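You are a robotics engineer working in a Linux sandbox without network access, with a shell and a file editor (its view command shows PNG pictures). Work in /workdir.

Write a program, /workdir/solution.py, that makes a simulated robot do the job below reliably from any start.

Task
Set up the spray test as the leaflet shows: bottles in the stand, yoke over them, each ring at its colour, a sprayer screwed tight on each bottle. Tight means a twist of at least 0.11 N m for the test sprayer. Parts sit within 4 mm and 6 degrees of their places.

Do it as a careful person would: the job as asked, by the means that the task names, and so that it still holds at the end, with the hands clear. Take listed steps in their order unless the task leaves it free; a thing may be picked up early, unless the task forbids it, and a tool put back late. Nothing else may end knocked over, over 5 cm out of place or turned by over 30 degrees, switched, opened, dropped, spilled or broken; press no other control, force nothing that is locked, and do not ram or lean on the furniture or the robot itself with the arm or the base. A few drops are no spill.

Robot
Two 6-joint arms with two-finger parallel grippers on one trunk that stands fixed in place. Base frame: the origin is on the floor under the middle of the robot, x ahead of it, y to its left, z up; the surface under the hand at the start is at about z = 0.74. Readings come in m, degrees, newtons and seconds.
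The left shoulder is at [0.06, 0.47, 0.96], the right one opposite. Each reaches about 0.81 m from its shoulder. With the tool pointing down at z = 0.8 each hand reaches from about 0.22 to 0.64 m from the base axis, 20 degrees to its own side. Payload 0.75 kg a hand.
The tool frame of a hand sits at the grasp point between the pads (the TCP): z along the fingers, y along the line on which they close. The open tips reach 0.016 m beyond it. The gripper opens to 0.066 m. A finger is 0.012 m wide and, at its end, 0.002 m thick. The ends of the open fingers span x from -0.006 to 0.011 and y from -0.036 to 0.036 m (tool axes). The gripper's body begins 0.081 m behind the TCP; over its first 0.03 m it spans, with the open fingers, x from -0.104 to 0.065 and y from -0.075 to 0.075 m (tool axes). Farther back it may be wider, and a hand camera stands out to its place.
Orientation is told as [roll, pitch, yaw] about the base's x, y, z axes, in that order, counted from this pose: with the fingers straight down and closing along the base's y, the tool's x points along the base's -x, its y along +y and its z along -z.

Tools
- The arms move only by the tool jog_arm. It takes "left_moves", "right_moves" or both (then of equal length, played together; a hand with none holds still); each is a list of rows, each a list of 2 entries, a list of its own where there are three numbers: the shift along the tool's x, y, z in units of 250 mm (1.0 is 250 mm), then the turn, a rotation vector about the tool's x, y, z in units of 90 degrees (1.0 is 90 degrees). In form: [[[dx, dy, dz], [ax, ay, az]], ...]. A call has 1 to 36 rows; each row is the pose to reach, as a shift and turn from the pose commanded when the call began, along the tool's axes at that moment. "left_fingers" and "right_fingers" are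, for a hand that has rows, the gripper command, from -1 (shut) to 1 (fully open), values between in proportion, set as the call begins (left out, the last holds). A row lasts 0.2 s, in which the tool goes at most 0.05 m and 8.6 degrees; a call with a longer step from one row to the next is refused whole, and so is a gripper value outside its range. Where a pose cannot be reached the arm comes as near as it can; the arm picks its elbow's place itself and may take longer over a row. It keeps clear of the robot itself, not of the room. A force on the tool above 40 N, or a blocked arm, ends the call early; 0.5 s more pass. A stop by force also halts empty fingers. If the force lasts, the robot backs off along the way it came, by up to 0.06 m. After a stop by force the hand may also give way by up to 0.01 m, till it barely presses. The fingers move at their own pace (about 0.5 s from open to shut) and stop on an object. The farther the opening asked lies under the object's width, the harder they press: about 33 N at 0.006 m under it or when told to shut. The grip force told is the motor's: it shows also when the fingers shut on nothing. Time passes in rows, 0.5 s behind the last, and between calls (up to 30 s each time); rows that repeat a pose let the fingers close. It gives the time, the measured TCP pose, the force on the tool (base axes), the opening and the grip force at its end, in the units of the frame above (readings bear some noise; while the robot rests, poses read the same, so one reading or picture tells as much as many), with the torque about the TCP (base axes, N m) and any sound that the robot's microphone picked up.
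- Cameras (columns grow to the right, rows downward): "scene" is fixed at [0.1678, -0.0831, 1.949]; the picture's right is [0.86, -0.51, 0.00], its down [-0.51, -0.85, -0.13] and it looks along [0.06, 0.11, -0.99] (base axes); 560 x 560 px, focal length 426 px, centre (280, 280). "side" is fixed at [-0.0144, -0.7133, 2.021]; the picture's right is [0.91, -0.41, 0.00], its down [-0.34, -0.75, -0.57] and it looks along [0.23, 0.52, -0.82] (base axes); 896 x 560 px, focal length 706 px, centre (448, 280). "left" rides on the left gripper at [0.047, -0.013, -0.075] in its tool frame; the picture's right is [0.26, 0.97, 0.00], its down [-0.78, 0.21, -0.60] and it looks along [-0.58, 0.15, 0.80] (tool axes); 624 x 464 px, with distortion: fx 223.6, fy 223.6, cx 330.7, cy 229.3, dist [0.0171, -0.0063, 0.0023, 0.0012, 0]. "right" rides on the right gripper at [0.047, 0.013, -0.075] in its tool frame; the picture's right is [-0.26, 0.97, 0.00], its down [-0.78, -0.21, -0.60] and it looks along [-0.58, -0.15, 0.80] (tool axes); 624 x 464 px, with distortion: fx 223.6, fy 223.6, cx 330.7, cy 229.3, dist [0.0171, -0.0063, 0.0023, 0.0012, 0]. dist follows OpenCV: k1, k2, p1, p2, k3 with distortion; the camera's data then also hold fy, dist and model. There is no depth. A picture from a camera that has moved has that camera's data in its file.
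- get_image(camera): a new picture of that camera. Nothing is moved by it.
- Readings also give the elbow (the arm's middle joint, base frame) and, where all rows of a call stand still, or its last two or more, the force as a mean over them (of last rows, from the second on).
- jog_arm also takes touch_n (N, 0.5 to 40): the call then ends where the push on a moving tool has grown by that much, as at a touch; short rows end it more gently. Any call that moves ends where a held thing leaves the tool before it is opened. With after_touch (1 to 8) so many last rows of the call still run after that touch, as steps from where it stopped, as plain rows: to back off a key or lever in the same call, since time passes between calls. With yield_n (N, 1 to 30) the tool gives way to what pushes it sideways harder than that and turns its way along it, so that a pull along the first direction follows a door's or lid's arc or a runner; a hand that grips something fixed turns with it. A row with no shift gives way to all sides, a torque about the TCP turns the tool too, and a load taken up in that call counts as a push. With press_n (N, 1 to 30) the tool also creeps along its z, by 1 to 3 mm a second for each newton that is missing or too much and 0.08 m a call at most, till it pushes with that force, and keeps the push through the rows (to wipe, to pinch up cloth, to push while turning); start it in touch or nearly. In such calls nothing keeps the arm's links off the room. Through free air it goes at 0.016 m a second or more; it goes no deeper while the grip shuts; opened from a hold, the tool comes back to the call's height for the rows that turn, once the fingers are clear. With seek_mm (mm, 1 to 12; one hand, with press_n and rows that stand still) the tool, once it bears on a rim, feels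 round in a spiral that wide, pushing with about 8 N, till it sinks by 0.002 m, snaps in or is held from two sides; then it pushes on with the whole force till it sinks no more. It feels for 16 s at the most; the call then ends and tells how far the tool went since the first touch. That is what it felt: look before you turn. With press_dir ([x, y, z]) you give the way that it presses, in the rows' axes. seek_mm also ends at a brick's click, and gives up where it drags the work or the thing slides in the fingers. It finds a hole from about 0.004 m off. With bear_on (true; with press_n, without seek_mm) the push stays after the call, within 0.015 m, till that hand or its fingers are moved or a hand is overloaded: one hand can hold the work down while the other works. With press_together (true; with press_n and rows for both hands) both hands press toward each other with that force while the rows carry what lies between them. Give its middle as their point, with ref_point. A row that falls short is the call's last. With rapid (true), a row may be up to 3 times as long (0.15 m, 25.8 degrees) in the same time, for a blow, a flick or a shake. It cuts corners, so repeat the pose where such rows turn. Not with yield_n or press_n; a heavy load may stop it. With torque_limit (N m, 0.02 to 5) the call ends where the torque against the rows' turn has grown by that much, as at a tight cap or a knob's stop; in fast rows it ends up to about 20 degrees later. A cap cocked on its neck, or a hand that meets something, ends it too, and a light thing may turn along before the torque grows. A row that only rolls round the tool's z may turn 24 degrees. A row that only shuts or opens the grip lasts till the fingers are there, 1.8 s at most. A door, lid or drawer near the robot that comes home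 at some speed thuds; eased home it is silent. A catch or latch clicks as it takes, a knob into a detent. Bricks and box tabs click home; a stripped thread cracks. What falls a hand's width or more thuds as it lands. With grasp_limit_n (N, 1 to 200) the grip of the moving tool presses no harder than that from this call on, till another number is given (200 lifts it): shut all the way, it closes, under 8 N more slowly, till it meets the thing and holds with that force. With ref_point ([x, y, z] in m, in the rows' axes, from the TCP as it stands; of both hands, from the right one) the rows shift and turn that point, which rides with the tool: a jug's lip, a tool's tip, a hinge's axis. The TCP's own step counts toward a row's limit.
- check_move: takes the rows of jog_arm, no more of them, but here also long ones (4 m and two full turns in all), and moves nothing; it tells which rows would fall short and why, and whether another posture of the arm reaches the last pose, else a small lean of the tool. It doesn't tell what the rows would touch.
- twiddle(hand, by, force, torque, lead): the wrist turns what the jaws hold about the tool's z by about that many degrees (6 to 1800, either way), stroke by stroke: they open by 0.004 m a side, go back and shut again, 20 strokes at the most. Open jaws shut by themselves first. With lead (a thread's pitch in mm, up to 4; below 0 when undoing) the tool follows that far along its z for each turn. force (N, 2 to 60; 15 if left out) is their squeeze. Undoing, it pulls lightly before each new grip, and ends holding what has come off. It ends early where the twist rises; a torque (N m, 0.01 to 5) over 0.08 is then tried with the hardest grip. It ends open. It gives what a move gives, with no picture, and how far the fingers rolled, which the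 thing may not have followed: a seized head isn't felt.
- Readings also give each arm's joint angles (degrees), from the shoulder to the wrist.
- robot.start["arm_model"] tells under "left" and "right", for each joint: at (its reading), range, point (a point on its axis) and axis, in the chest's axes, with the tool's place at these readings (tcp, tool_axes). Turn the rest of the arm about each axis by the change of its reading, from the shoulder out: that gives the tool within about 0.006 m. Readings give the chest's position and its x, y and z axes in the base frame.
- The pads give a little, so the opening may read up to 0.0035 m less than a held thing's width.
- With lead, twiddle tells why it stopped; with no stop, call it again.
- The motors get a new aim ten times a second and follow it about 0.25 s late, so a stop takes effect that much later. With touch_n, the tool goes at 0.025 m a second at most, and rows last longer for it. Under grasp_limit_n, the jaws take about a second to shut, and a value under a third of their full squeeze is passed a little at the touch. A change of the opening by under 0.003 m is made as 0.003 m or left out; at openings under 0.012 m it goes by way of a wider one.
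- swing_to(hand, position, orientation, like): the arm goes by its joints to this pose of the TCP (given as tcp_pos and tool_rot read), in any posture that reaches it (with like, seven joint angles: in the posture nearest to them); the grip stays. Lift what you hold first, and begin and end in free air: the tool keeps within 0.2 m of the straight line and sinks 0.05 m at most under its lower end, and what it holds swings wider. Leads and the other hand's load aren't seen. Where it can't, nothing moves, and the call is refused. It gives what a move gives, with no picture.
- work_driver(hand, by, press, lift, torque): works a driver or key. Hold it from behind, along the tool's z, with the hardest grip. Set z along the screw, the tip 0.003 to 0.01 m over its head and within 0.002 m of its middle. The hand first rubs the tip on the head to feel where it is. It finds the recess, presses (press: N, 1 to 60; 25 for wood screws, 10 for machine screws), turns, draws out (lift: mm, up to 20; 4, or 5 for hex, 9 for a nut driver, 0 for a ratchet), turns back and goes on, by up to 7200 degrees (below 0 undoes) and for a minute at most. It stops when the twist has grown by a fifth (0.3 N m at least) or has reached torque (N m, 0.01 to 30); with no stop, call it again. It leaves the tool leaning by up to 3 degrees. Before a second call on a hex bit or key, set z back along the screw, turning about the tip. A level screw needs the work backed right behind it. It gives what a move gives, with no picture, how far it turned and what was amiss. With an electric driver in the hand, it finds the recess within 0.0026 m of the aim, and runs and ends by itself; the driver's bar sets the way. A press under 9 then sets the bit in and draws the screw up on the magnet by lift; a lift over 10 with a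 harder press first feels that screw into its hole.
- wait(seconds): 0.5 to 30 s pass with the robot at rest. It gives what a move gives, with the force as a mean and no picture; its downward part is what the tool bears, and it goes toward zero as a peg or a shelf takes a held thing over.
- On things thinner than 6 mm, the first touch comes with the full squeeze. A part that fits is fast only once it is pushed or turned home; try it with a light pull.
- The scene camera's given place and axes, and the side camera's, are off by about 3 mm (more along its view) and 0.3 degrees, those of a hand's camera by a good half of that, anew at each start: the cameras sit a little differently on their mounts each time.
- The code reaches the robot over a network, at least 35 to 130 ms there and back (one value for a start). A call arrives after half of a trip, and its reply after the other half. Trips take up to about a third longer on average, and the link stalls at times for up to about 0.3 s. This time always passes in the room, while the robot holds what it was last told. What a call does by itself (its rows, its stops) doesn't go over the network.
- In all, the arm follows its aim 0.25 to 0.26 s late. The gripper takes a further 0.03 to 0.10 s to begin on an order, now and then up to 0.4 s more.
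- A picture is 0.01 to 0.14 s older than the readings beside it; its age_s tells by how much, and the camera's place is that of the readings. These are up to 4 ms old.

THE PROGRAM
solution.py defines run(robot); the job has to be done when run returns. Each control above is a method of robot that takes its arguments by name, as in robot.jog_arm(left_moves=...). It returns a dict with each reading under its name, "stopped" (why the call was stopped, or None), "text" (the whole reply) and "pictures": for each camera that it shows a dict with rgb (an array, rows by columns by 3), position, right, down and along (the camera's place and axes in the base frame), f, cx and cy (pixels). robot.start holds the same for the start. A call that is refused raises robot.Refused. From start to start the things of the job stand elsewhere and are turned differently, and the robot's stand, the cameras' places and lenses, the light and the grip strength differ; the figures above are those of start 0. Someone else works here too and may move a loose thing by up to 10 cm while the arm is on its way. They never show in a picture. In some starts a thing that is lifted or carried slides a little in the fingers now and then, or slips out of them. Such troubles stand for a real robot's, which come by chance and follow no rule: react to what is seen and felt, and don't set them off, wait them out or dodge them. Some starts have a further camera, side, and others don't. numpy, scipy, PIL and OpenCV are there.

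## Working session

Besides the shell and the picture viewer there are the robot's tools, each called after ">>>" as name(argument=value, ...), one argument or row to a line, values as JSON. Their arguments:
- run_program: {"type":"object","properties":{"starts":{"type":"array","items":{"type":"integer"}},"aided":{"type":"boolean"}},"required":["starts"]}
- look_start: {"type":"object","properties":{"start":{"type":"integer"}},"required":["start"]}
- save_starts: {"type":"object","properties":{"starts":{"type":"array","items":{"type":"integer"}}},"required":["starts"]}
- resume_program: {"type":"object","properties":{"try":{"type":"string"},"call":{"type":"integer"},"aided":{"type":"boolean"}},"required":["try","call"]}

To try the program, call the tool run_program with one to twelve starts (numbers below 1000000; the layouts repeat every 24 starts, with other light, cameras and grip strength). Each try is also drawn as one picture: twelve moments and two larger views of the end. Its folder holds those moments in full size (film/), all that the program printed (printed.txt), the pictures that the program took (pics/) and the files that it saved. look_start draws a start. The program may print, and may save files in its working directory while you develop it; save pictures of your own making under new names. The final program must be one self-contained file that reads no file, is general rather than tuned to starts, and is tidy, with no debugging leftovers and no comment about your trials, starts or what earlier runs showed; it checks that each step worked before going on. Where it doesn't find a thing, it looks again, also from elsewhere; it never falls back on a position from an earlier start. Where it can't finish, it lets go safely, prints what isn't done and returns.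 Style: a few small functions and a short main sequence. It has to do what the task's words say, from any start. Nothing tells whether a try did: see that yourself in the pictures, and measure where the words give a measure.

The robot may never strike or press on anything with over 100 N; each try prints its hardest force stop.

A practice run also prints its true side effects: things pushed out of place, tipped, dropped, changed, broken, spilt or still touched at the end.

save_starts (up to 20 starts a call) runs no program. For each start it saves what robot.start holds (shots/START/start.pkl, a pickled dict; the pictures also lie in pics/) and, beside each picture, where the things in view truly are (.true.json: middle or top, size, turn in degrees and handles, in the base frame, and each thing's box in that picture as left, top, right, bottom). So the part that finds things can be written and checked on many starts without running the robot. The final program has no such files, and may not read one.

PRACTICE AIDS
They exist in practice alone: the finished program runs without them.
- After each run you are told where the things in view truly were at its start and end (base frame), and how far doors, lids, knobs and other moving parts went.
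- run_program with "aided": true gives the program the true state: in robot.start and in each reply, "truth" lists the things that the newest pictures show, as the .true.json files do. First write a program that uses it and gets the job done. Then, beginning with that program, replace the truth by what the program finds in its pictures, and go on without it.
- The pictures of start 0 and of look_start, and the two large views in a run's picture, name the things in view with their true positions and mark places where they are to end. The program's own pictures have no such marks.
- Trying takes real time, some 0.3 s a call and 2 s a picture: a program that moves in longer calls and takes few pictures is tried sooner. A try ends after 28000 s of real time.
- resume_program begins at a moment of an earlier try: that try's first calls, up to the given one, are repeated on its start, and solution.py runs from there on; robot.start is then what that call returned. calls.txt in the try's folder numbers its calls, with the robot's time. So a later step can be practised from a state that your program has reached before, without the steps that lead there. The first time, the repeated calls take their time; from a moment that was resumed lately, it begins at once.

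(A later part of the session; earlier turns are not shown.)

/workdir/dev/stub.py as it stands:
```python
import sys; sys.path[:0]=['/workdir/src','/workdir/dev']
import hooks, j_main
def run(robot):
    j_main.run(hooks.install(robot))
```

>>> run_program(
  starts=[24,29,31,32],
)

```text
start 24: the program ran to its end; ended at 1239 s after 586 calls; force stops 0; side effects: none; picture: runs/029_start24/film.png
truly, at the start (base frame, m): neck yoke middle [0.543, 0.369, 0.76], turned -83.0 degrees; square test bottle middle [0.407, 0.558, 0.797], turned 69.0 degrees; blue lane ring middle [0.262, -0.268, 0.745], turned 11.0 degrees; square test bottle middle [0.396, 0.468, 0.797], turned -125.0 degrees; red lane ring middle [0.254, -0.092, 0.745], turned -78.0 degrees; square test bottle middle [0.292, 0.379, 0.797], turned 176.0 degrees; green lane ring middle [0.279, -0.402, 0.745], turned -151.0 degrees; square test bottle middle [0.315, 0.261, 0.797], turned -98.0 degrees; yellow lane ring middle [0.247, -0.189, 0.745], turned -94.0 degrees; test sprayer middle [0.31, -0.095, 0.757], turned 37.0 degrees; test sprayer middle [0.357, -0.133, 0.775], turned -119.0 degrees; test sprayer middle [0.413, -0.253, 0.837], turned -90.0 degrees; test sprayer middle [0.294, -0.303, 0.757], turned 28.0 degrees; leaflet middle [0.653, 0.016, 0.873], turned -87.0 degrees
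truly, at the end (base frame, m): neck yoke middle [0.39, 0.079, 0.853], turned -90.0 degrees; square test bottle middle [0.336, 0.026, 0.807], turned -2.0 degrees; blue lane ring middle [0.444, 0.134, 0.844], turned -69.0 degrees; square test bottle middle [0.444, 0.134, 0.807], turned 178.0 degrees; red lane ring middle [0.444, 0.026, 0.844], turned -169.0 degrees; square test bottle middle [0.336, 0.134, 0.807], turned 178.0 degrees; green lane ring middle [0.336, 0.133, 0.844], turned 111.0 degrees; square test bottle middle [0.444, 0.026, 0.807], turned -93.0 degrees; yellow lane ring middle [0.337, 0.026, 0.844], turned 51.0 degrees; test sprayer middle [0.44, 0.128, 0.837], turned -32.0 degrees; test sprayer middle [0.332, 0.128, 0.837], turned -38.0 degrees; test sprayer middle [0.438, 0.031, 0.837], turned -129.0 degrees; test sprayer middle [0.343, 0.028, 0.837], turned 103.0 degrees
The spray test is set up.

start 29: the program ran to its end; ended at 1288 s after 635 calls; force stops 0; side effects: none; picture: runs/029_start29/film.png
truly, at the start (base frame, m): neck yoke middle [0.551, 0.223, 0.76], turned -94.0 degrees; square test bottle middle [0.456, 0.411, 0.797], turned -85.0 degrees; blue lane ring middle [0.364, -0.455, 0.745], turned -90.0 degrees; square test bottle middle [0.38, 0.216, 0.797], turned -112.0 degrees; red lane ring middle [0.353, -0.199, 0.745], turned -54.0 degrees; square test bottle middle [0.357, 0.129, 0.797], turned 69.0 degrees; green lane ring middle [0.398, -0.512, 0.745], turned -98.0 degrees; square test bottle middle [0.363, 0.044, 0.797], turned 75.0 degrees; yellow lane ring middle [0.399, -0.349, 0.745], turned -58.0 degrees; test sprayer middle [0.534, -0.291, 0.757], turned -63.0 degrees; test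 sprayer middle [0.421, -0.357, 0.774], turned -149.0 degrees; test sprayer middle [0.513, -0.453, 0.837], turned -90.0 degrees; test sprayer middle [0.467, -0.543, 0.754], turned -171.0 degrees
truly, at the end (base frame, m): neck yoke middle [0.491, -0.119, 0.853], turned -90.0 degrees; square test bottle middle [0.436, -0.066, 0.807], turned 88.0 degrees; blue lane ring middle [0.544, -0.066, 0.844], turned -175.0 degrees; square test bottle middle [0.436, -0.174, 0.807], turned 88.0 degrees; red lane ring middle [0.544, -0.173, 0.844], turned -25.0 degrees; square test bottle middle [0.544, -0.066, 0.807], turned -2.0 degrees; green lane ring middle [0.436, -0.066, 0.844], turned -40.0 degrees; square test bottle middle [0.544, -0.174, 0.807], turned 88.0 degrees; yellow lane ring middle [0.436, -0.174, 0.844], turned -65.0 degrees; test sprayer middle [0.443, -0.068, 0.837], turned 74.0 degrees; test sprayer middle [0.545, -0.167, 0.837], turned 172.0 degrees; test sprayer middle [0.539, -0.061, 0.837], turned -137.0 degrees; test sprayer middle [0.436, -0.167, 0.837], turned 177.0 degrees
The spray test is set up.

start 31: the program ran to its end; ended at 1256 s after 611 calls; force stops 0; side effects: none; picture: runs/029_start31/film.png
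truly, at the start (base frame, m): neck yoke middle [0.49, 0.33, 0.76], turned -90.0 degrees; square test bottle middle [0.302, 0.462, 0.797], turned -100.0 degrees; blue lane ring middle [0.31, -0.299, 0.745], turned 168.0 degrees; square test bottle middle [0.335, 0.377, 0.797], turned -91.0 degrees; red lane ring middle [0.312, -0.108, 0.745], turned -62.0 degrees; square test bottle middle [0.366, 0.31, 0.797], turned 177.0 degrees; green lane ring middle [0.398, -0.374, 0.745], turned -13.0 degrees; square test bottle middle [0.306, 0.236, 0.797], turned -17.0 degrees; yellow lane ring middle [0.412, -0.254, 0.745], turned 15.0 degrees; test sprayer middle [0.421, -0.141, 0.757], turned 25.0 degrees; test sprayer middle [0.558, -0.172, 0.753], turned -21.0 degrees; test sprayer middle [0.463, -0.303, 0.837], turned -90.0 degrees; test sprayer middle [0.565, -0.384, 0.757], turned 117.0 degrees
truly, at the end (base frame, m): neck yoke middle [0.441, 0.03, 0.853], turned -90.0 degrees; square test bottle middle [0.386, 0.084, 0.807], turned 178.0 degrees; blue lane ring middle [0.494, 0.084, 0.844], turned 99.0 degrees; square test bottle middle [0.386, -0.024, 0.807], turned -92.0 degrees; red lane ring middle [0.494, -0.024, 0.844], turned 20.0 degrees; green lane ring middle [0.387, 0.084, 0.844], turned 80.0 degrees; square test bottle middle [0.494, -0.024, 0.807], turned 88.0 degrees; yellow lane ring middle [0.387, -0.024, 0.844], turned 35.0 degrees; test sprayer middle [0.494, -0.031, 0.837], turned -2.0 degrees; test sprayer middle [0.389, -0.018, 0.837], turned 155.0 degrees; test sprayer middle [0.491, 0.091, 0.837], turned -158.0 degrees; test sprayer middle [0.392, 0.087, 0.837], turned 117.0 degrees
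Setback: the sprayer is not where it should be
The spray test is set up.

start 32: the program ran to its end; ended at 1344 s after 622 calls; force stops 0; side effects: none; picture: runs/029_start32/film.png
truly, at the start (base frame, m): neck yoke middle [0.456, 0.257, 0.76], turned -94.0 degrees; square test bottle middle [0.383, 0.462, 0.797], turned -67.0 degrees; blue lane ring middle [0.253, -0.374, 0.745], turned -22.0 degrees; square test bottle middle [0.262, 0.33, 0.797], turned -31.0 degrees; red lane ring middle [0.25, -0.082, 0.745], turned -49.0 degrees; square test bottle middle [0.312, 0.178, 0.797], turned -125.0 degrees; green lane ring middle [0.309, -0.459, 0.745], turned 74.0 degrees; square test bottle middle [0.26, 0.085, 0.797], turned -125.0 degrees; yellow lane ring middle [0.309, -0.205, 0.745], turned 126.0 degrees; test sprayer middle [0.437, -0.182, 0.756], turned 50.0 degrees; test sprayer middle [0.473, -0.285, 0.754], turned 15.0 degrees; test sprayer middle [0.534, -0.374, 0.755], turned -67.0 degrees; test sprayer middle [0.411, -0.469, 0.757], turned -9.0 degrees
truly, at the end (base frame, m): neck yoke middle [0.391, -0.02, 0.853], turned -90.0 degrees; square test bottle middle [0.336, -0.074, 0.807], turned -92.0 degrees; blue lane ring middle [0.445, 0.034, 0.844], turned -86.0 degrees; square test bottle middle [0.336, 0.034, 0.807], turned -93.0 degrees; red lane ring middle [0.444, -0.073, 0.844], turned -25.0 degrees; square test bottle middle [0.444, 0.034, 0.807], turned -92.0 degrees; green lane ring middle [0.337, 0.034, 0.844], turned 20.0 degrees; square test bottle middle [0.444, -0.074, 0.807], turned 178.0 degrees; yellow lane ring middle [0.337, -0.074, 0.844], turned 139.0 degrees; test sprayer middle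 [0.443, -0.067, 0.837], turned -175.0 degrees; test sprayer middle [0.335, -0.067, 0.837], turned -174.0 degrees; test sprayer middle [0.338, 0.041, 0.837], turned 163.0 degrees; test sprayer middle [0.441, 0.028, 0.837], turned -31.0 degrees
Setback: the sprayer is not where it should be
The spray test is set up.
```

```bash
cd /workdir && cp solution.py tmp/sol_029.py; ls runs/029_start31 runs/029_start31/film; cat runs/029_start31/printed.txt; tail -5 runs/029_start31/calls.txt | cut -c1-300
```

```text
runs/029_start31:
calls.txt
film
film.png
pics
printed.txt
solution.py

runs/029_start31/film:
00_0s.png
01_33s.png
02_92s.png
03_144s.png
04_203s.png
05_286s.png
06_459s.png
07_633s.png
08_767s.png
09_898s.png
10_1111s.png
11_1256s.png
Setback: the sprayer is not where it should be
The spray test is set up.
607 1245.3 s jog_arm
608 1247.7 s jog_arm
609 1248.9 s jog_arm
610 1249.0 s get_image
611 1255.9 s jog_arm
```

View /workdir/runs/029_start31/film.png

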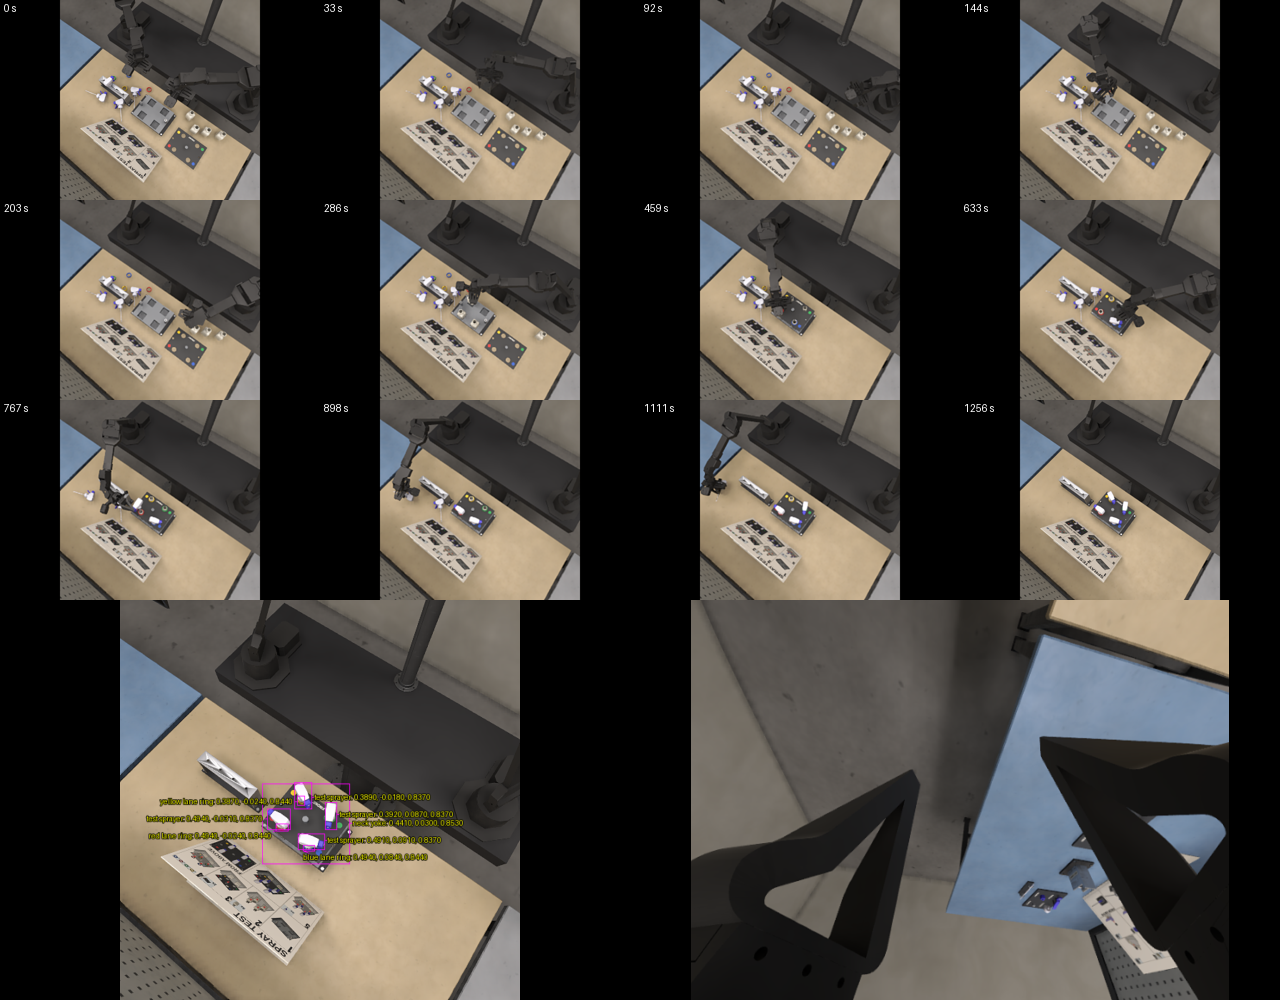

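```bash
cd /workdir && cp dev/stub.py solution.py && df -h /workdir | tail -1 && du -sh runs/028_start28 runs/029_start24 runs
```

```text
/dev/vda        252G  8.6G   73G  11% /
251M	runs/028_start28
50M	runs/029_start24
5.9G	runs
```

>>> run_program(
  starts=[25,27,30,105,34,35,36,37,39,40,43,47],
)

```text
start 25: the program ran to its end; ended at 481 s after 161 calls; force stops 0; side effects: none; picture: runs/030_start25/film.png
truly, at the start (base frame, m): neck yoke middle [0.526, 0.31, 0.76], turned 7.0 degrees; square test bottle middle [0.259, 0.47, 0.797], turned -88.0 degrees; blue lane ring middle [0.253, -0.375, 0.745], turned 126.0 degrees; square test bottle middle [0.295, 0.398, 0.797], turned -40.0 degrees; red lane ring middle [0.273, -0.197, 0.745], turned -145.0 degrees; square test bottle middle [0.296, 0.235, 0.797], turned -58.0 degrees; green lane ring middle [0.334, -0.451, 0.745], turned -24.0 degrees; square test bottle middle [0.28, 0.135, 0.797], turned 30.0 degrees; yellow lane ring middle [0.28, -0.267, 0.745], turned 175.0 degrees; test sprayer middle [0.463, -0.146, 0.755], turned 75.0 degrees; test sprayer middle [0.507, -0.28, 0.757], turned -63.0 degrees; test sprayer middle [0.413, -0.353, 0.837], turned -90.0 degrees; test sprayer middle [0.413, -0.409, 0.837], turned -90.0 degrees
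truly, at the end (base frame, m): neck yoke middle [0.526, 0.31, 0.76], turned 7.0 degrees; square test bottle middle [0.337, -0.075, 0.807], turned 90.0 degrees; blue lane ring middle [0.253, -0.375, 0.745], turned 126.0 degrees; square test bottle middle [0.444, 0.034, 0.807], turned -179.0 degrees; red lane ring middle [0.273, -0.197, 0.745], turned -145.0 degrees; square test bottle middle [0.444, -0.074, 0.807], turned -180.0 degrees; green lane ring middle [0.334, -0.451, 0.745], turned -24.0 degrees; square test bottle middle [0.24, 0.21, 0.762], turned 159.0 degrees; yellow lane ring middle [0.28, -0.267, 0.745], turned 175.0 degrees; test sprayer middle [0.463, -0.146, 0.755], turned 75.0 degrees; test sprayer middle [0.507, -0.28, 0.757], turned -63.0 degrees; test sprayer middle [0.413, -0.353, 0.837], turned -90.0 degrees; test sprayer middle [0.413, -0.409, 0.837], turned -90.0 degrees
Setback: the right arm was stopped: stopped in row 7 (right hand): the held thing left the tool; the commanded pose is now the measured one
Setback: no hand can take the part
Setback: no hand can take the part
Setback: no hand can take the part
Setback: no hand can take the part
Setback: no hand can take the part
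Setback: no hand can take the part
Setback: no hand can take the part
Setback: no hand can take the part
Setback: no hand can take the part
Setback: no hand can take the part
Setback: no hand can take the part
Setback: no hand can take the part
Setback: no hand can take the part
Not done: bottle in the green lane; yoke over the bottles; blue ring at its colour; red ring at its colour; green ring at its colour; yellow ring at its colour; sprayer screwed tight in the blue lane; sprayer screwed tight in the red lane; sprayer screwed tight in the green lane; sprayer screwed tight in the yellow lane

start 27: the program ran to its end; ended at 1306 s after 560 calls; force stops 0; side effects: none; picture: runs/030_start27/film.png
truly, at the start (base frame, m): neck yoke middle [0.484, 0.244, 0.76], turned -92.0 degrees; square test bottle middle [0.465, 0.483, 0.797], turned -37.0 degrees; blue lane ring middle [0.348, -0.334, 0.745], turned -45.0 degrees; square test bottle middle [0.323, 0.411, 0.797], turned -38.0 degrees; red lane ring middle [0.246, -0.18, 0.745], turned 128.0 degrees; square test bottle middle [0.34, 0.307, 0.797], turned 16.0 degrees; green lane ring middle [0.263, -0.372, 0.745], turned 27.0 degrees; square test bottle middle [0.319, 0.138, 0.797], turned 79.0 degrees; yellow lane ring middle [0.282, -0.294, 0.745], turned -96.0 degrees; test sprayer middle [0.382, -0.172, 0.756], turned -79.0 degrees; test sprayer middle [0.413, -0.297, 0.837], turned -90.0 degrees; test sprayer middle [0.518, -0.303, 0.755], turned 73.0 degrees; test sprayer middle [0.493, -0.376, 0.758], turned -71.0 degrees; leaflet middle [0.696, 0.05, 0.873], turned -93.0 degrees
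truly, at the end (base frame, m): neck yoke middle [0.391, -0.02, 0.853], turned -90.0 degrees; square test bottle middle [0.444, 0.034, 0.807], turned -92.0 degrees; blue lane ring middle [0.445, 0.034, 0.844], turned 33.0 degrees; square test bottle middle [0.336, 0.034, 0.807], turned -92.0 degrees; red lane ring middle [0.444, -0.073, 0.844], turned -10.0 degrees; square test bottle middle [0.336, -0.074, 0.807], turned -2.0 degrees; green lane ring middle [0.337, 0.034, 0.844], turned -40.0 degrees; square test bottle middle [0.444, -0.074, 0.807], turned 88.0 degrees; yellow lane ring middle [0.337, -0.074, 0.844], turned -85.0 degrees; test sprayer middle [0.444, -0.067, 0.837], turned 178.0 degrees; test sprayer middle [0.438, 0.039, 0.837], turned -129.0 degrees; test sprayer middle [0.337, -0.067, 0.837], turned 169.0 degrees; test sprayer middle [0.338, 0.041, 0.837], turned 163.0 degrees
The spray test is set up.

start 30: the simulator could not run this start; take another

start 105: the program ran to its end; ended at 1334 s after 565 calls; force stops 0; side effects: none; picture: runs/030_start105/film.png
truly, at the start (base frame, m): neck yoke middle [0.445, 0.327, 0.76], turned -96.0 degrees; square test bottle middle [0.355, 0.538, 0.797], turned -4.0 degrees; blue lane ring middle [0.262, -0.277, 0.745], turned -71.0 degrees; square test bottle middle [0.257, 0.374, 0.797], turned 176.0 degrees; red lane ring middle [0.256, -0.108, 0.745], turned -117.0 degrees; square test bottle middle [0.298, 0.303, 0.797], turned -94.0 degrees; green lane ring middle [0.313, -0.422, 0.745], turned -84.0 degrees; square test bottle middle [0.261, 0.228, 0.797], turned 180.0 degrees; yellow lane ring middle [0.335, -0.247, 0.745], turned -62.0 degrees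; test sprayer middle [0.413, -0.138, 0.765], turned -161.0 degrees; test sprayer middle [0.512, -0.255, 0.754], turned 0.0 degrees; test sprayer middle [0.413, -0.303, 0.837], turned -90.0 degrees; test sprayer middle [0.43, -0.395, 0.771], turned 11.0 degrees; leaflet middle [0.669, 0.127, 0.873], turned -85.0 degrees
truly, at the end (base frame, m): neck yoke middle [0.39, 0.029, 0.853], turned -90.0 degrees; square test bottle middle [0.336, -0.024, 0.807], turned -92.0 degrees; blue lane ring middle [0.444, 0.083, 0.844], turned 80.0 degrees; square test bottle middle [0.336, 0.084, 0.807], turned 178.0 degrees; red lane ring middle [0.443, -0.024, 0.844], turned -174.0 degrees; square test bottle middle [0.444, 0.084, 0.807], turned -92.0 degrees; green lane ring middle [0.336, 0.083, 0.844], turned -122.0 degrees; yellow lane ring middle [0.336, -0.025, 0.844], turned -99.0 degrees; test sprayer middle [0.34, -0.029, 0.837], turned 40.0 degrees; test sprayer middle [0.343, 0.085, 0.837], turned 99.0 degrees; test sprayer middle [0.44, 0.09, 0.837], turned -145.0 degrees; test sprayer middle [0.442, -0.017, 0.837], turned -166.0 degrees
The spray test is set up.

start 34: the program did not end by itself; ended at 181 s after 73 calls; force stops 0; side effects: none; picture: runs/030_start34/film.png
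truly, at the start (base frame, m): neck yoke middle [0.445, 0.425, 0.76], turned -81.0 degrees; square test bottle middle [0.298, 0.53, 0.797], turned -72.0 degrees; blue lane ring middle [0.26, -0.285, 0.745], turned -62.0 degrees; square test bottle middle [0.281, 0.442, 0.797], turned -64.0 degrees; red lane ring middle [0.31, -0.09, 0.745], turned -56.0 degrees; square test bottle middle [0.326, 0.254, 0.797], turned -89.0 degrees; green lane ring middle [0.343, -0.403, 0.745], turned -148.0 degrees; square test bottle middle [0.257, 0.246, 0.797], turned -158.0 degrees; yellow lane ring middle [0.304, -0.188, 0.745], turned -77.0 degrees; test sprayer middle [0.498, -0.166, 0.757], turned 65.0 degrees; test sprayer middle [0.413, -0.197, 0.837], turned -90.0 degrees; test sprayer middle [0.413, -0.253, 0.837], turned -90.0 degrees; test sprayer middle [0.494, -0.348, 0.757], turned -111.0 degrees; leaflet middle [0.669, 0.08, 0.873], turned -90.0 degrees
truly, at the end (base frame, m): neck yoke middle [0.445, 0.425, 0.76], turned -81.0 degrees; square test bottle middle [0.298, 0.53, 0.797], turned -72.0 degrees; blue lane ring middle [0.26, -0.285, 0.745], turned -62.0 degrees; square test bottle middle [0.281, 0.442, 0.797], turned -64.0 degrees; red lane ring middle [0.31, -0.09, 0.745], turned -56.0 degrees; square test bottle middle [0.326, 0.254, 0.797], turned -89.0 degrees; green lane ring middle [0.343, -0.403, 0.745], turned -148.0 degrees; square test bottle middle [0.257, 0.246, 0.797], turned -158.0 degrees; yellow lane ring middle [0.304, -0.188, 0.745], turned -77.0 degrees; test sprayer middle [0.498, -0.166, 0.757], turned 65.0 degrees; test sprayer middle [0.413, -0.197, 0.837], turned -90.0 degrees; test sprayer middle [0.413, -0.253, 0.837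], turned -90.0 degrees; test sprayer middle [0.494, -0.348, 0.757], turned -111.0 degrees

start 35: the program did not end by itself; ended at 184 s after 73 calls; force stops 0; side effects: none; picture: runs/030_start35/film.png
truly, at the start (base frame, m): neck yoke middle [0.561, 0.456, 0.76], turned 176.0 degrees; square test bottle middle [0.288, 0.612, 0.797], turned -88.0 degrees; blue lane ring middle [0.282, -0.258, 0.745], turned 52.0 degrees; square test bottle middle [0.344, 0.504, 0.797], turned -121.0 degrees; red lane ring middle [0.265, -0.017, 0.745], turned -154.0 degrees; square test bottle middle [0.265, 0.312, 0.797], turned -66.0 degrees; green lane ring middle [0.326, -0.36, 0.745], turned 71.0 degrees; square test bottle middle [0.352, 0.401, 0.797], turned -12.0 degrees; yellow lane ring middle [0.268, -0.142, 0.745], turned -12.0 degrees; test sprayer middle [0.413, -0.091, 0.837], turned -90.0 degrees; test sprayer middle [0.413, -0.147, 0.837], turned -90.0 degrees; test sprayer middle [0.543, -0.237, 0.757], turned 166.0 degrees; test sprayer middle [0.457, -0.35, 0.757], turned 22.0 degrees; leaflet middle [0.616, 0.074, 0.873], turned -98.0 degrees
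truly, at the end (base frame, m): neck yoke middle [0.561, 0.456, 0.76], turned 176.0 degrees; square test bottle middle [0.288, 0.612, 0.797], turned -88.0 degrees; blue lane ring middle [0.282, -0.258, 0.745], turned 52.0 degrees; square test bottle middle [0.344, 0.504, 0.797], turned -121.0 degrees; red lane ring middle [0.265, -0.017, 0.745], turned -154.0 degrees; square test bottle middle [0.265, 0.312, 0.797], turned -66.0 degrees; green lane ring middle [0.326, -0.36, 0.745], turned 71.0 degrees; square test bottle middle [0.352, 0.401, 0.797], turned -12.0 degrees; yellow lane ring middle [0.268, -0.142, 0.745], turned -12.0 degrees; test sprayer middle [0.413, -0.091, 0.837], turned -90.0 degrees; test sprayer middle [0.413, -0.147, 0.837], turned -90.0 degrees; test sprayer middle [0.543, -0.237, 0.757], turned 166.0 degrees; test sprayer middle [0.457, -0.35, 0.757], turned 22.0 degrees

start 36: the program ran to its end; ended at 1313 s after 561 calls; force stops 0; side effects: none; picture: runs/030_start36/film.png
truly, at the start (base frame, m): neck yoke middle [0.446, 0.262, 0.76], turned -80.0 degrees; square test bottle middle [0.267, 0.416, 0.797], turned -149.0 degrees; blue lane ring middle [0.255, -0.25, 0.745], turned -168.0 degrees; square test bottle middle [0.279, 0.342, 0.797], turned -112.0 degrees; red lane ring middle [0.276, -0.185, 0.745], turned -137.0 degrees; square test bottle middle [0.285, 0.223, 0.797], turned 163.0 degrees; green lane ring middle [0.281, -0.338, 0.745], turned 115.0 degrees; square test bottle middle [0.244, 0.143, 0.797], turned 165.0 degrees; yellow lane ring middle [0.32, -0.258, 0.745], turned 46.0 degrees; test sprayer middle [0.468, -0.135, 0.757], turned 9.0 degrees; test sprayer middle [0.531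, -0.217, 0.757], turned -116.0 degrees; test sprayer middle [0.413, -0.353, 0.837], turned -90.0 degrees; test sprayer middle [0.506, -0.38, 0.757], turned 11.0 degrees; leaflet middle [0.669, -0.02, 0.873], turned -90.0 degrees
truly, at the end (base frame, m): neck yoke middle [0.391, -0.019, 0.853], turned -90.0 degrees; square test bottle middle [0.336, 0.034, 0.807], turned 177.0 degrees; blue lane ring middle [0.444, 0.035, 0.844], turned 66.0 degrees; square test bottle middle [0.336, -0.074, 0.807], turned 178.0 degrees; red lane ring middle [0.444, -0.073, 0.844], turned -129.0 degrees; square test bottle middle [0.444, 0.034, 0.807], turned 178.0 degrees; green lane ring middle [0.337, 0.034, 0.844], turned -155.0 degrees; square test bottle middle [0.444, -0.074, 0.807], turned 87.0 degrees; yellow lane ring middle [0.337, -0.074, 0.844], turned 65.0 degrees; test sprayer middle [0.338, -0.067, 0.837], turned 163.0 degrees; test sprayer middle [0.342, 0.03, 0.837], turned 54.0 degrees; test sprayer middle [0.439, 0.039, 0.837], turned -129.0 degrees; test sprayer middle [0.442, -0.067, 0.837], turned -168.0 degrees
Setback: the yoke is not where it should be
The spray test is set up.

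start 37: the simulator could not run this start; take another

start 39: the simulator could not run this start; take another

start 40: the program ran to its end; ended at 1276 s after 554 calls; force stops 0; side effects: none; picture: runs/030_start40/film.png
truly, at the start (base frame, m): neck yoke middle [0.555, 0.301, 0.76], turned -154.0 degrees; square test bottle middle [0.408, 0.475, 0.797], turned 39.0 degrees; blue lane ring middle [0.324, -0.322, 0.745], turned -117.0 degrees; square test bottle middle [0.306, 0.279, 0.797], turned -90.0 degrees; red lane ring middle [0.303, -0.179, 0.745], turned 58.0 degrees; square test bottle middle [0.371, 0.19, 0.797], turned -2.0 degrees; green lane ring middle [0.298, -0.417, 0.745], turned -98.0 degrees; square test bottle middle [0.476, 0.119, 0.797], turned 42.0 degrees; yellow lane ring middle [0.359, -0.248, 0.745], turned 84.0 degrees; test sprayer middle [0.537, -0.22, 0.757], turned 21.0 degrees; test sprayer middle [0.418, -0.287, 0.756], turned -179.0 degrees; test sprayer middle [0.548, -0.349, 0.754], turned -6.0 degrees; test sprayer middle [0.463, -0.459, 0.837], turned -90.0 degrees
truly, at the end (base frame, m): neck yoke middle [0.441, -0.071, 0.853], turned -90.0 degrees; square test bottle middle [0.386, -0.016, 0.807], turned -2.0 degrees; blue lane ring middle [0.494, -0.017, 0.844], turned 20.0 degrees; square test bottle middle [0.386, -0.124, 0.807], turned -2.0 degrees; red lane ring middle [0.494, -0.124, 0.844], turned 110.0 degrees; square test bottle middle [0.494, -0.016, 0.807], turned 88.0 degrees; green lane ring middle [0.387, -0.016, 0.844], turned 30.0 degrees; square test bottle middle [0.494, -0.124, 0.807], turned -3.0 degrees; yellow lane ring middle [0.386, -0.125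, 0.844], turned 76.0 degrees; test sprayer middle [0.392, -0.02, 0.837], turned 57.0 degrees; test sprayer middle [0.392, -0.12, 0.837], turned 126.0 degrees; test sprayer middle [0.496, -0.117, 0.837], turned 164.0 degrees; test sprayer middle [0.489, -0.011, 0.837], turned -137.0 degrees
The spray test is set up.

start 43: the program ran to its end; ended at 1601 s after 715 calls; force stops 0; side effects: none; picture: runs/030_start43/film.png
truly, at the start (base frame, m): neck yoke middle [0.44, 0.373, 0.76], turned -85.0 degrees; square test bottle middle [0.281, 0.507, 0.797], turned 42.0 degrees; blue lane ring middle [0.291, -0.274, 0.745], turned 3.0 degrees; square test bottle middle [0.292, 0.411, 0.797], turned -83.0 degrees; red lane ring middle [0.35, -0.159, 0.745], turned -99.0 degrees; square test bottle middle [0.287, 0.334, 0.797], turned -164.0 degrees; green lane ring middle [0.287, -0.372, 0.745], turned 98.0 degrees; square test bottle middle [0.377, 0.209, 0.797], turned -101.0 degrees; yellow lane ring middle [0.273, -0.165, 0.745], turned 27.0 degrees; test sprayer middle [0.485, -0.174, 0.752], turned -129.0 degrees; test sprayer middle [0.499, -0.254, 0.757], turned 27.0 degrees; test sprayer middle [0.505, -0.34, 0.753], turned -1.0 degrees; test sprayer middle [0.413, -0.359, 0.837], turned -90.0 degrees; leaflet middle [0.669, 0.03, 0.873], turned -90.0 degrees
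truly, at the end (base frame, m): neck yoke middle [0.391, 0.03, 0.853], turned -90.0 degrees; square test bottle middle [0.336, 0.084, 0.807], turned -3.0 degrees; blue lane ring middle [0.445, 0.084, 0.844], turned 141.0 degrees; square test bottle middle [0.336, -0.024, 0.807], turned -92.0 degrees; red lane ring middle [0.445, -0.024, 0.844], turned -90.0 degrees; square test bottle middle [0.444, 0.084, 0.807], turned 178.0 degrees; green lane ring middle [0.337, 0.084, 0.844], turned -85.0 degrees; square test bottle middle [0.444, -0.024, 0.807], turned -93.0 degrees; yellow lane ring middle [0.337, -0.024, 0.844], turned 23.0 degrees; test sprayer middle [0.34, -0.018, 0.837], turned 144.0 degrees; test sprayer middle [0.343, 0.086, 0.837], turned 108.0 degrees; test sprayer middle [0.444, -0.017, 0.837], turned -176.0 degrees; test sprayer middle [0.439, 0.089, 0.837], turned -135.0 degrees
The spray test is set up.

start 47: the program ran to its end; ended at 1662 s after 735 calls; force stops 0; side effects: none; picture: runs/030_start47/film.png
truly, at the start (base frame, m): neck yoke middle [0.565, 0.196, 0.76], turned -115.0 degrees; square test bottle middle [0.342, 0.382, 0.797], turned -13.0 degrees; blue lane ring middle [0.355, -0.371, 0.745], turned -105.0 degrees; square test bottle middle [0.323, 0.233, 0.797], turned 179.0 degrees; red lane ring middle [0.341, -0.288, 0.745], turned -62.0 degrees; square test bottle middle [0.317, 0.139, 0.797], turned 99.0 degrees; green lane ring middle [0.389, -0.469, 0.745], turned -94.0 degrees; square test bottle middle [0.299, 0.028, 0.797], turned -1.0 degrees; yellow lane ring middle [0.42, -0.351, 0.745], turned 43.0 degrees; test sprayer middle [0.667, -0.192, 0.757], turned 110.0 degrees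; test sprayer middle [0.618, -0.256, 0.757], turned -46.0 degrees; test sprayer middle [0.611, -0.361, 0.76], turned 158.0 degrees; test sprayer middle [0.572, -0.419, 0.755], turned -33.0 degrees
truly, at the end (base frame, m): neck yoke middle [0.439, -0.071, 0.853], turned -90.0 degrees; square test bottle middle [0.386, -0.016, 0.807], turned -89.0 degrees; blue lane ring middle [0.493, -0.017, 0.844], turned 35.0 degrees; square test bottle middle [0.386, -0.124, 0.807], turned -93.0 degrees; red lane ring middle [0.493, -0.124, 0.844], turned -6.0 degrees; square test bottle middle [0.494, -0.016, 0.807], turned 88.0 degrees; green lane ring middle [0.385, -0.017, 0.844], turned 36.0 degrees; square test bottle middle [0.494, -0.124, 0.807], turned -3.0 degrees; yellow lane ring middle [0.385, -0.125, 0.844], turned 80.0 degrees; test sprayer middle [0.39, -0.13, 0.837], turned 33.0 degrees; test sprayer middle [0.494, -0.117, 0.837], turned 177.0 degrees; test sprayer middle [0.493, -0.023, 0.837], turned -2.0 degrees; test sprayer middle [0.387, -0.009, 0.837], turned 167.0 degrees
Setback: the left arm was stopped: stopped in row 7 (left hand): the held thing left the tool; the commanded pose is now the measured one
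Setback: the yoke is not where it should be
The spray test is set up.
```

```bash
cd /workdir; for s in 34 35 30 37 39; do echo == $s; ls -la --time-style=full-iso runs/030_start$s | head -12; cat runs/030_start$s/printed.txt; tail -3 runs/030_start$s/log.txt | cut -c1-200; tail -2 runs/030_start$s/calls.txt; done; dmesg 2>/dev/null | tail -20; free -m; for d in runs/030_*; do echo $d $(stat -c '%w' $d/src/a_core.py) $(stat -c %y $d/log.txt); done
```

```text
== 34
total 35476
drwxr-xr-x  6 agent agent     4096 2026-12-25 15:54:34.572115732 +0000 .
drwxr-xr-x 93 agent agent     4096 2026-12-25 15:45:51.440093667 +0000 ..
-rw-r--r--  1 agent agent 35284355 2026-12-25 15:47:05.008096770 +0000 calls.pkl
-rw-r--r--  1 agent agent     1406 1970-01-01 00:00:00.000000000 +0000 calls.txt
drwxr-xr-x  2 agent agent     4096 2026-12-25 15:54:33.872115702 +0000 film
-rw-r--r--  1 agent agent   997837 1970-01-01 00:00:00.000000000 +0000 film.png
-rw-r--r--  1 agent agent     1613 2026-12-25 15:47:41.644098315 +0000 log.txt
drwxr-xr-x  2 agent agent     4096 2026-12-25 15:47:04.978154748 +0000 pics
-rw-r--r--  1 agent agent        0 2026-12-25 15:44:58.930485342 +0000 printed.txt
drwxr-xr-x  2 agent agent     4096 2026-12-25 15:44:59.605315094 +0000 shown
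-rw-r--r--  1 agent agent      131 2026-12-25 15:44:58.636918672 +0000 solution.py
[  73  181]    credible? [ 0.49 -0.17  0.76] share 0.72 agreement 0.68 views 5.9
[  73  181] sprayer anchor [ 0.38 -0.21  0.89]
[  73  181]    credible? [ 0.41 -0.2   0.84] share 0.67 agreement 0.37 views 5.0
72 181.1 s get_image
73 181.2 s get_image
== 35
total 35508
drwxr-xr-x  6 agent agent     4096 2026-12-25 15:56:55.676121683 +0000 .
drwxr-xr-x 93 agent agent     4096 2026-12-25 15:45:51.440093667 +0000 ..
-rw-r--r--  1 agent agent 35285752 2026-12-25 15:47:30.492097845 +0000 calls.pkl
-rw-r--r--  1 agent agent     1406 1970-01-01 00:00:00.000000000 +0000 calls.txt
drwxr-xr-x  2 agent agent     4096 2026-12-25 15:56:55.032121656 +0000 film
-rw-r--r--  1 agent agent  1030638 1970-01-01 00:00:00.000000000 +0000 film.png
-rw-r--r--  1 agent agent      988 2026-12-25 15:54:47.352116271 +0000 log.txt
drwxr-xr-x  2 agent agent     4096 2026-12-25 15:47:30.417228863 +0000 pics
-rw-r--r--  1 agent agent        0 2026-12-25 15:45:21.052092385 +0000 printed.txt
drwxr-xr-x  2 agent agent     4096 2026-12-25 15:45:21.742234748 +0000 shown
-rw-r--r--  1 agent agent      131 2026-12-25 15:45:20.766776300 +0000 solution.py
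[  73  184]    credible? [0.27 0.31 0.8 ] share 0.69 agreement 0.52 views 6.2
[  73  184] bottle anchor [0.36 0.38 0.8 ]
[  73  184]    credible? [0.35 0.39 0.8 ] share 0.76 agreement 0.51 views 5.5
72 183.6 s get_image
73 183.8 s get_image
== 30
total 34496
drwxr-xr-x  6 agent agent     4096 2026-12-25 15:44:58.517224526 +0000 .
drwxr-xr-x 93 agent agent     4096 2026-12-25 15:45:51.440093667 +0000 ..
drwxr-xr-x  2 agent agent     4096 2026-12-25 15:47:01.268428865 +0000 .link
-rw-r--r--  1 agent agent 35286232 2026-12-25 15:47:01.280096613 +0000 calls.pkl
-rw-r--r--  1 agent agent     1754 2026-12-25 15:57:43.804123713 +0000 log.txt
drwxr-xr-x  2 agent agent     4096 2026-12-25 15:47:01.267530564 +0000 pics
-rw-r--r--  1 agent agent        0 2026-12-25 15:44:57.763521627 +0000 printed.txt
drwxr-xr-x  2 agent agent     4096 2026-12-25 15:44:58.517224526 +0000 shown
-rw-r--r--  1 agent agent      131 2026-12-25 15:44:57.479867084 +0000 solution.py
drwxr-xr-x  2 agent agent     4096 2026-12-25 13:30:50.962097630 +0000 src
[  74  178]    credible? [ 0.48 -0.5   0.76] share 0.64 agreement 0.36 views 4.5
[  74  178] sprayer anchor [ 0.47 -0.45  0.76]
[  74  178]    credible? [ 0.52 -0.39  0.75] share 0.53 agreement 0.35 views 5.2
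== 37
total 34492
drwxr-xr-x  6 agent agent     4096 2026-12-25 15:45:20.476071162 +0000 .
drwxr-xr-x 93 agent agent     4096 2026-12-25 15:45:51.440093667 +0000 ..
drwxr-xr-x  2 agent agent     4096 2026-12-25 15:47:23.689641082 +0000 .link
-rw-r--r--  1 agent agent 35282302 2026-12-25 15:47:23.728097559 +0000 calls.pkl
-rw-r--r--  1 agent agent     1498 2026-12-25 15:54:41.700116032 +0000 log.txt
drwxr-xr-x  2 agent agent     4096 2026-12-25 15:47:23.689190731 +0000 pics
-rw-r--r--  1 agent agent        0 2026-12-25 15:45:19.811487057 +0000 printed.txt
drwxr-xr-x  2 agent agent     4096 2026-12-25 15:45:20.476071162 +0000 shown
-rw-r--r--  1 agent agent      131 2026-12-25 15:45:19.513039734 +0000 solution.py
drwxr-xr-x  2 agent agent     4096 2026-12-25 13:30:50.962097630 +0000 src
[  73  172]    credible? [ 0.47 -0.11  0.76] share 0.70 agreement 0.55 views 6.0
[  73  172] sprayer anchor [ 0.52 -0.4   0.76]
[  73  172]    credible? [ 0.5  -0.35  0.76] share 0.71 agreement 0.62 views 6.1
== 39
total 34488
drwxr-xr-x  6 agent agent     4096 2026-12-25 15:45:50.699926620 +0000 .
drwxr-xr-x 93 agent agent     4096 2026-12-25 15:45:51.440093667 +0000 ..
drwxr-xr-x  2 agent agent     4096 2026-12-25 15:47:43.505977875 +0000 .link
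-rw-r--r--  1 agent agent 35276257 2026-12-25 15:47:43.584098397 +0000 calls.pkl
-rw-r--r--  1 agent agent     2333 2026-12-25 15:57:55.280124197 +0000 log.txt
drwxr-xr-x  2 agent agent     4096 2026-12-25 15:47:43.505464735 +0000 pics
-rw-r--r--  1 agent agent        0 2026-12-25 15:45:49.950005094 +0000 printed.txt
drwxr-xr-x  2 agent agent     4096 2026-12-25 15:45:50.699926620 +0000 shown
-rw-r--r--  1 agent agent      131 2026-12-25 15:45:49.654667213 +0000 solution.py
drwxr-xr-x  2 agent agent     4096 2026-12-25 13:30:50.962097630 +0000 src
[  71  166] yellow ring anchor [ 0.25 -0.13  0.74]
[  71  166]    credible? [ 0.25 -0.14  0.75] share 0.77 agreement 0.92 views 6.4
[  71  166] left shares [0.91 0.86 0.81 0.77 0.87 0.73 0.84 0.81 0.86 0.83 0.78 0.84 0.77 0.84 0.82] misses [1.56 1.72 1.65 1.52 1.43 1.91 1.05 0.68 0.63 1.04 1.36 0.32 0.5  0.59 1.62]
               total        used        free      shared  buff/cache   available
Mem:            3984         383        3334          13         499        3600
Swap:              0           0           0
runs/030_start105 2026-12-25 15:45:00.199414849 +0000 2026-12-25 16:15:51.642901354 +0000
runs/030_start25 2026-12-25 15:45:01.046804466 +0000 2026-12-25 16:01:09.430119837 +0000
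runs/030_start27 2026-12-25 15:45:50.951652520 +0000 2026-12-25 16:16:24.043499279 +0000
runs/030_start30 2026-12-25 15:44:58.517102556 +0000 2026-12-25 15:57:43.804123713 +0000
runs/030_start34 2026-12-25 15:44:59.605256984 +0000 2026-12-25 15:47:41.644098315 +0000
runs/030_start35 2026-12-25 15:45:21.742177508 +0000 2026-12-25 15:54:47.352116271 +0000
runs/030_start36 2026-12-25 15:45:52.450124982 +0000 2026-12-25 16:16:01.466197260 +0000
runs/030_start37 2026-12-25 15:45:20.476015162 +0000 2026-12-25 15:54:41.700116032 +0000
runs/030_start39 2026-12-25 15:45:50.699865590 +0000 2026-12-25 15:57:55.280124197 +0000
runs/030_start40 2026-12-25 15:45:48.663032333 +0000 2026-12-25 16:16:05.706369623 +0000
runs/030_start43 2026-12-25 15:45:25.031995331 +0000 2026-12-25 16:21:56.812184999 +0000
runs/030_start47 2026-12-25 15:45:23.468147042 +0000 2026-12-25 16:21:28.197235426 +0000tail: cannot open 'runs/030_start30/calls.txt' for reading: No such file or directory
tail: cannot open 'runs/030_start37/calls.txt' for reading: No such file or directory
tail: cannot open 'runs/030_start39/calls.txt' for reading: No such file or directory
```

```bash
cd /workdir && grep -n -E '===|SETBACK|setback|cranked|!!|peck|deliver (spot|back)|cpu|recall' runs/030_start25/log.txt | cut -c1-220 | head -30; sed -n '/=== move bottle green/,$p' runs/030_start25/log.txt | cut -c1-200 | head -40; cat dev/freeze.py; cat dev/again.py; cat dev/sim.py
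```

```text
35:[  72  180] === move bottle red right grip 0 cost 1.1 tilt 30/30 [0.28 0.13 0.8 ] [ 0.44 -0.08  0.75]
42:[  83  240]    !! call 83 stopped in row 7 (right hand): the held thing left the tool; the commanded pose is now the measured one
43:[  83  240]    !! call 83 stopped stopped in row 7 (right hand): the held thing left the tool; the commanded pose is now the measured one
44:[  83  240] setback the right arm was stopped: stopped in row 7 (right hand): the held thing left the tool; the commanded pose is now the measured one
45:[  84  241] SETBACK the right arm was stopped: stopped in row 7 (right hand): the held thing left the tool; the commanded pose is now the measured one
46:[  98  284] recall bottle
49:[  98  284] === move bottle red left grip 0 cost 1.3 tilt 30/30 [0.29 0.23 0.8 ] [ 0.44 -0.08  0.75]
64:[ 119  340] === move bottle blue left grip 0 cost 1.0 tilt 15/15 [0.29 0.4  0.8 ] [0.44 0.03 0.75]
79:[ 138  381] === move bottle yellow left grip 0 cost 1.1 tilt 15/15 [0.26 0.47 0.8 ] [ 0.33 -0.08  0.75]
94:[ 158  431] SETBACK no hand can take the part
95:[ 159  438] SETBACK no hand can take the part
96:[ 160  444] SETBACK no hand can take the part
97:[ 160  444] SETBACK no hand can take the part
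98:[ 160  444] SETBACK no hand can take the part
99:[ 160  444] SETBACK no hand can take the part
100:[ 160  444] SETBACK no hand can take the part
101:[ 160  444] SETBACK no hand can take the part
102:[ 160  444] SETBACK no hand can take the part
103:[ 160  444] SETBACK no hand can take the part
104:[ 160  444] SETBACK no hand can take the part
105:[ 160  444] SETBACK no hand can take the part
106:[ 160  444] SETBACK no hand can take the part
107:[ 161  481] cpu 107.37375361
"""freeze.py run func n1 n2 ...: replays a run with its own code and pickles the cell at the first entry of func at or after each call number.
thaw(path) loads it under the present code."""
import sys,pickle,builtins,os
import numpy as np
def table():
    import j_main as J
    T={k:getattr(J,k) for k in 'STAND RACK LEAFLET BOTTLE YOKE SPRAYER FINGER PALM LIMB PLATFORM'.split()}
    T.update({'ring'+k:v for k,v in J.RINGS.items()})
    for k,sh in list(T.items()):
        for i,g in enumerate(J.GRIPS.get(sh,[])): T['%s/%d'%(k,i)]=g
    return T
def thaw(path,robot=None):
    T=table(); T['robot']=robot
    class U(pickle.Unpickler):
        def persistent_load(s,k): return T[k]
    cell=U(open(path,'rb')).load()
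    for v in cell.views:
        v.depths={}
    return cell
if __name__=='__main__':
    d='/workdir/runs/'+sys.argv[1]; sys.path[:0]=[d+'/src']; func=sys.argv[2]; ns=sorted(map(int,sys.argv[3:]))
    def calls(path):
        with open(path+'/calls.pkl','rb') as f:
            while True:
                try: yield pickle.load(f)
                except EOFError: return
    class Again:
        Refused=KeyError
        def __init__(s): s.it=calls(d); s.start=next(s.it)[2]; s.n=0
        def __getattr__(s,name):
            def call(**kw):
                nm,k,r=next(s.it); s.n+=1; s.last=r
                assert nm==name and all(np.allclose(kw[x],k[x],atol=1e-3) for x in kw if x.endswith('moves')),(s.n,nm,name)
                return r
            return call
    builtins.note=builtins.show=builtins.judge=lambda *a:None
    import j_main; r=Again(); ids={id(v):k for k,v in table().items()}; ids[id(r)]='robot'
    class P(pickle.Pickler):
        def persistent_id(s,o): return ids.get(id(o))
    f0=getattr(j_main,func)
    def f(cell,*a,**k):
        if r.n>=ns[0]:
            path='/workdir/tmp/fz_%s_%d.pkl'%(sys.argv[1],ns.pop(0)); P(open(path,'wb')).dump(cell); print(path,r.n)
            if not ns: os._exit(0)
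        return f0(cell,*a,**k)
    for m in list(sys.modules.values()):
        if getattr(m,'__file__',None) and d in m.__file__ and getattr(m,func,None) is f0: setattr(m,func,f)
    j_main.run(r)
"""replays a run with its own code and recorded replies; saves the state at every locate/inspect/cranked picture: again.py dir"""
import sys,pickle,builtins,os
d=sys.argv[1]; sys.path[:0]=[d+'/src']
import numpy as np
def calls(path):
    with open(path+'/calls.pkl','rb') as f:
        while True:
            try: yield pickle.load(f)
            except EOFError: return
class Again:
    Refused=KeyError
    def __init__(s): s.it=calls(d); s.start=next(s.it)[2]; s.n=0
    def __getattr__(s,name):
        def call(**kw):
            nm,k,r=next(s.it); s.n+=1; s.last=r
            assert nm==name and all(np.allclose(kw[x],k[x],atol=1e-3) for x in kw if x.endswith('moves')),(s.n,nm,name)
            return r
        return call
builtins.note=builtins.show=builtins.judge=lambda *a:None
import j_main,h_move,i_screw
r=Again(); out=open(d+'/cases.pkl','wb')
def state(cell,kind,part,arm=None):
    return dict(kind=kind,n=r.n,part=cell.parts.index(part),parts=[(p.pose,p.last) for p in cell.parts],fixtures=[f.pose for f in cell.fixtures],tints=cell.tints,fixed=cell.fixed,
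        arms=[(a.q,a.errors,a.width,a.mount) for a in cell.arms],arm=arm and cell.arms.index(arm),grip=arm and arm.hold and j_main.GRIPS[arm.hold.shape].index(arm.hold))
i0,l0=h_move.inspect,h_move.locate
def inspect(cell,arm):
    S=state(cell,'inspect',arm.load,arm); part=arm.load
    try: return i0(cell,arm)
    finally: S.update(n=r.n,picture=r.last['pictures'],after=part.pose); pickle.dump(S,out)
def locate(cell,part,view,*a):
    S=state(cell,'locate',part,view.camera)
    try: return l0(cell,part,view,*a)
    finally: S.update(picture=r.last['pictures'],after=part.pose); pickle.dump(S,out)
h_move.inspect,h_move.locate=inspect,locate
j_main.run(r); print(d,'replayed',r.n)
"""planning-only simulation: ideal arm, perfect sight with a little noise"""
import sys,builtins,time; sys.path[:0]=['/workdir/src','/workdir/dev']
from data import *
builtins.show=lambda *a:None; builtins.judge=lambda *a:None
import d_arm,h_move,i_screw,j_main,g_plan
from j_main import *
d_arm.friction_band=lambda q:(np.zeros(6),np.zeros(6))
noise=np.random.default_rng(5)
def jiggle(M,c,mm,dg): return nudge(pose(c),noise.normal(size=6)*spread(mm,dg))@pose(-c)@M
def locate(cell,part,view,*a): part.pose=jiggle(part.pose,part.middle(),(.6,.6,.3),.4)
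def inspect(cell,arm):
    arm.load.pose=jiggle(arm.load.pose,arm.tool()[:3,3],.5,.7); arm.grasp=inv(arm.load.pose)@arm.tool()
def find_missing(cell):
    for p in missing(cell): p.pose=p.last
def tighten(cell,s):
    st=plan_stroke(cell,s); arm,tools=st.arm,st.tools; cell.go(arm,arm.solve(shift(z=.04)@tools[0])); arm.grip(0); arm.feel(tools[0])
    tools=tools[:st.idle+int((THREAD-s.turned)/NOTCH)+4]; k,_=crank(arm,tools,200); g=min(NOTCH*(k-st.idle),THREAD-s.turned)
    arm.follow(arm.solve(tools[max(k-3,0):k][::-1]),0.008,0.0); arm.line(shift(z=.04)@arm.tool(arm.goal)); arm.grip(OPEN); s.pose=s.pose@turn(2,-g); s.turned+=g; s.tight=s.turned>THREAD-.001; builtins.note('cranked',arm.side,180-deg(lean(tools[0])))
h_move.locate=locate; h_move.inspect=inspect; h_move.drift=lambda *a:np.zeros(3); j_main.find_missing=find_missing; j_main.tighten=tighten
def setup(s):
    cell,truth=load(s,views=False); cell.parts=list_parts(); cell.unseen=[]
    for p,(n,M) in zip(cell.parts,pickle.load(open(f'/workdir/tmp/parts{s}.pkl','rb'))): p.pose=M
    r=cell.robot; cell.picture=lambda c:None
    for a in cell.arms: a.robot=r; r.q[a.side]=PARKED.copy(); a.read(r.reply()); a.goal=a.q; a.aim=a.nominal(a.q); a.sure=True
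    st={'w':0}; f0=h_move.fetch
    def fetch(cell,move):
        st['w']=move.grip.width-.001
        try: f0(cell,move)
        finally: st['w']=0
    j_main.fetch=fetch
    r.fingers=lambda h,w:r.w.__setitem__(h,max(w,st['w']))
    return cell
def play(s,verbose=False,cell=None):
    cell=cell or setup(s); out=[]
    def note(*a):
        t=' '.join(map(str,a))
        if verbose and not t.startswith('  '): print(t)
        if t.startswith('=== move'):
            if len(out)>90: raise SystemExit
            out.append(' %s%s%s%s:%s'%('!' if a[2]=='ASIDE' else '',a[1][0].upper() if 'ring' not in a[1] else a[1][0],a[3][0],a[5] or '',a[6][5:]))
        if t.startswith('deliver') and a[1]!='goal': out.append('~' if a[1]=='spot' else '<')
        if t.lower().startswith('setback'): out.append(' [%s]'%t)
        if t.startswith('cranked'): out.append('@%s%.0f'%(a[1][0],a[2]))
    builtins.note=note; t=time.time(); pr=builtins.print
    try: j_main.print=lambda *a:None; j_main.Cell=lambda r:cell; j_main.run(cell.robot)
    except SystemExit: out.append(' LOOP')
    print(s,'FAIL' if open_steps(cell) else 'ok','%.0fs calls %d'%(time.time()-t,cell.robot.calls),''.join(out),flush=True); return cell
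if __name__=='__main__':
    for s in sys.argv[1:]: play(int(s.rstrip('v')),s.endswith('v'))
```

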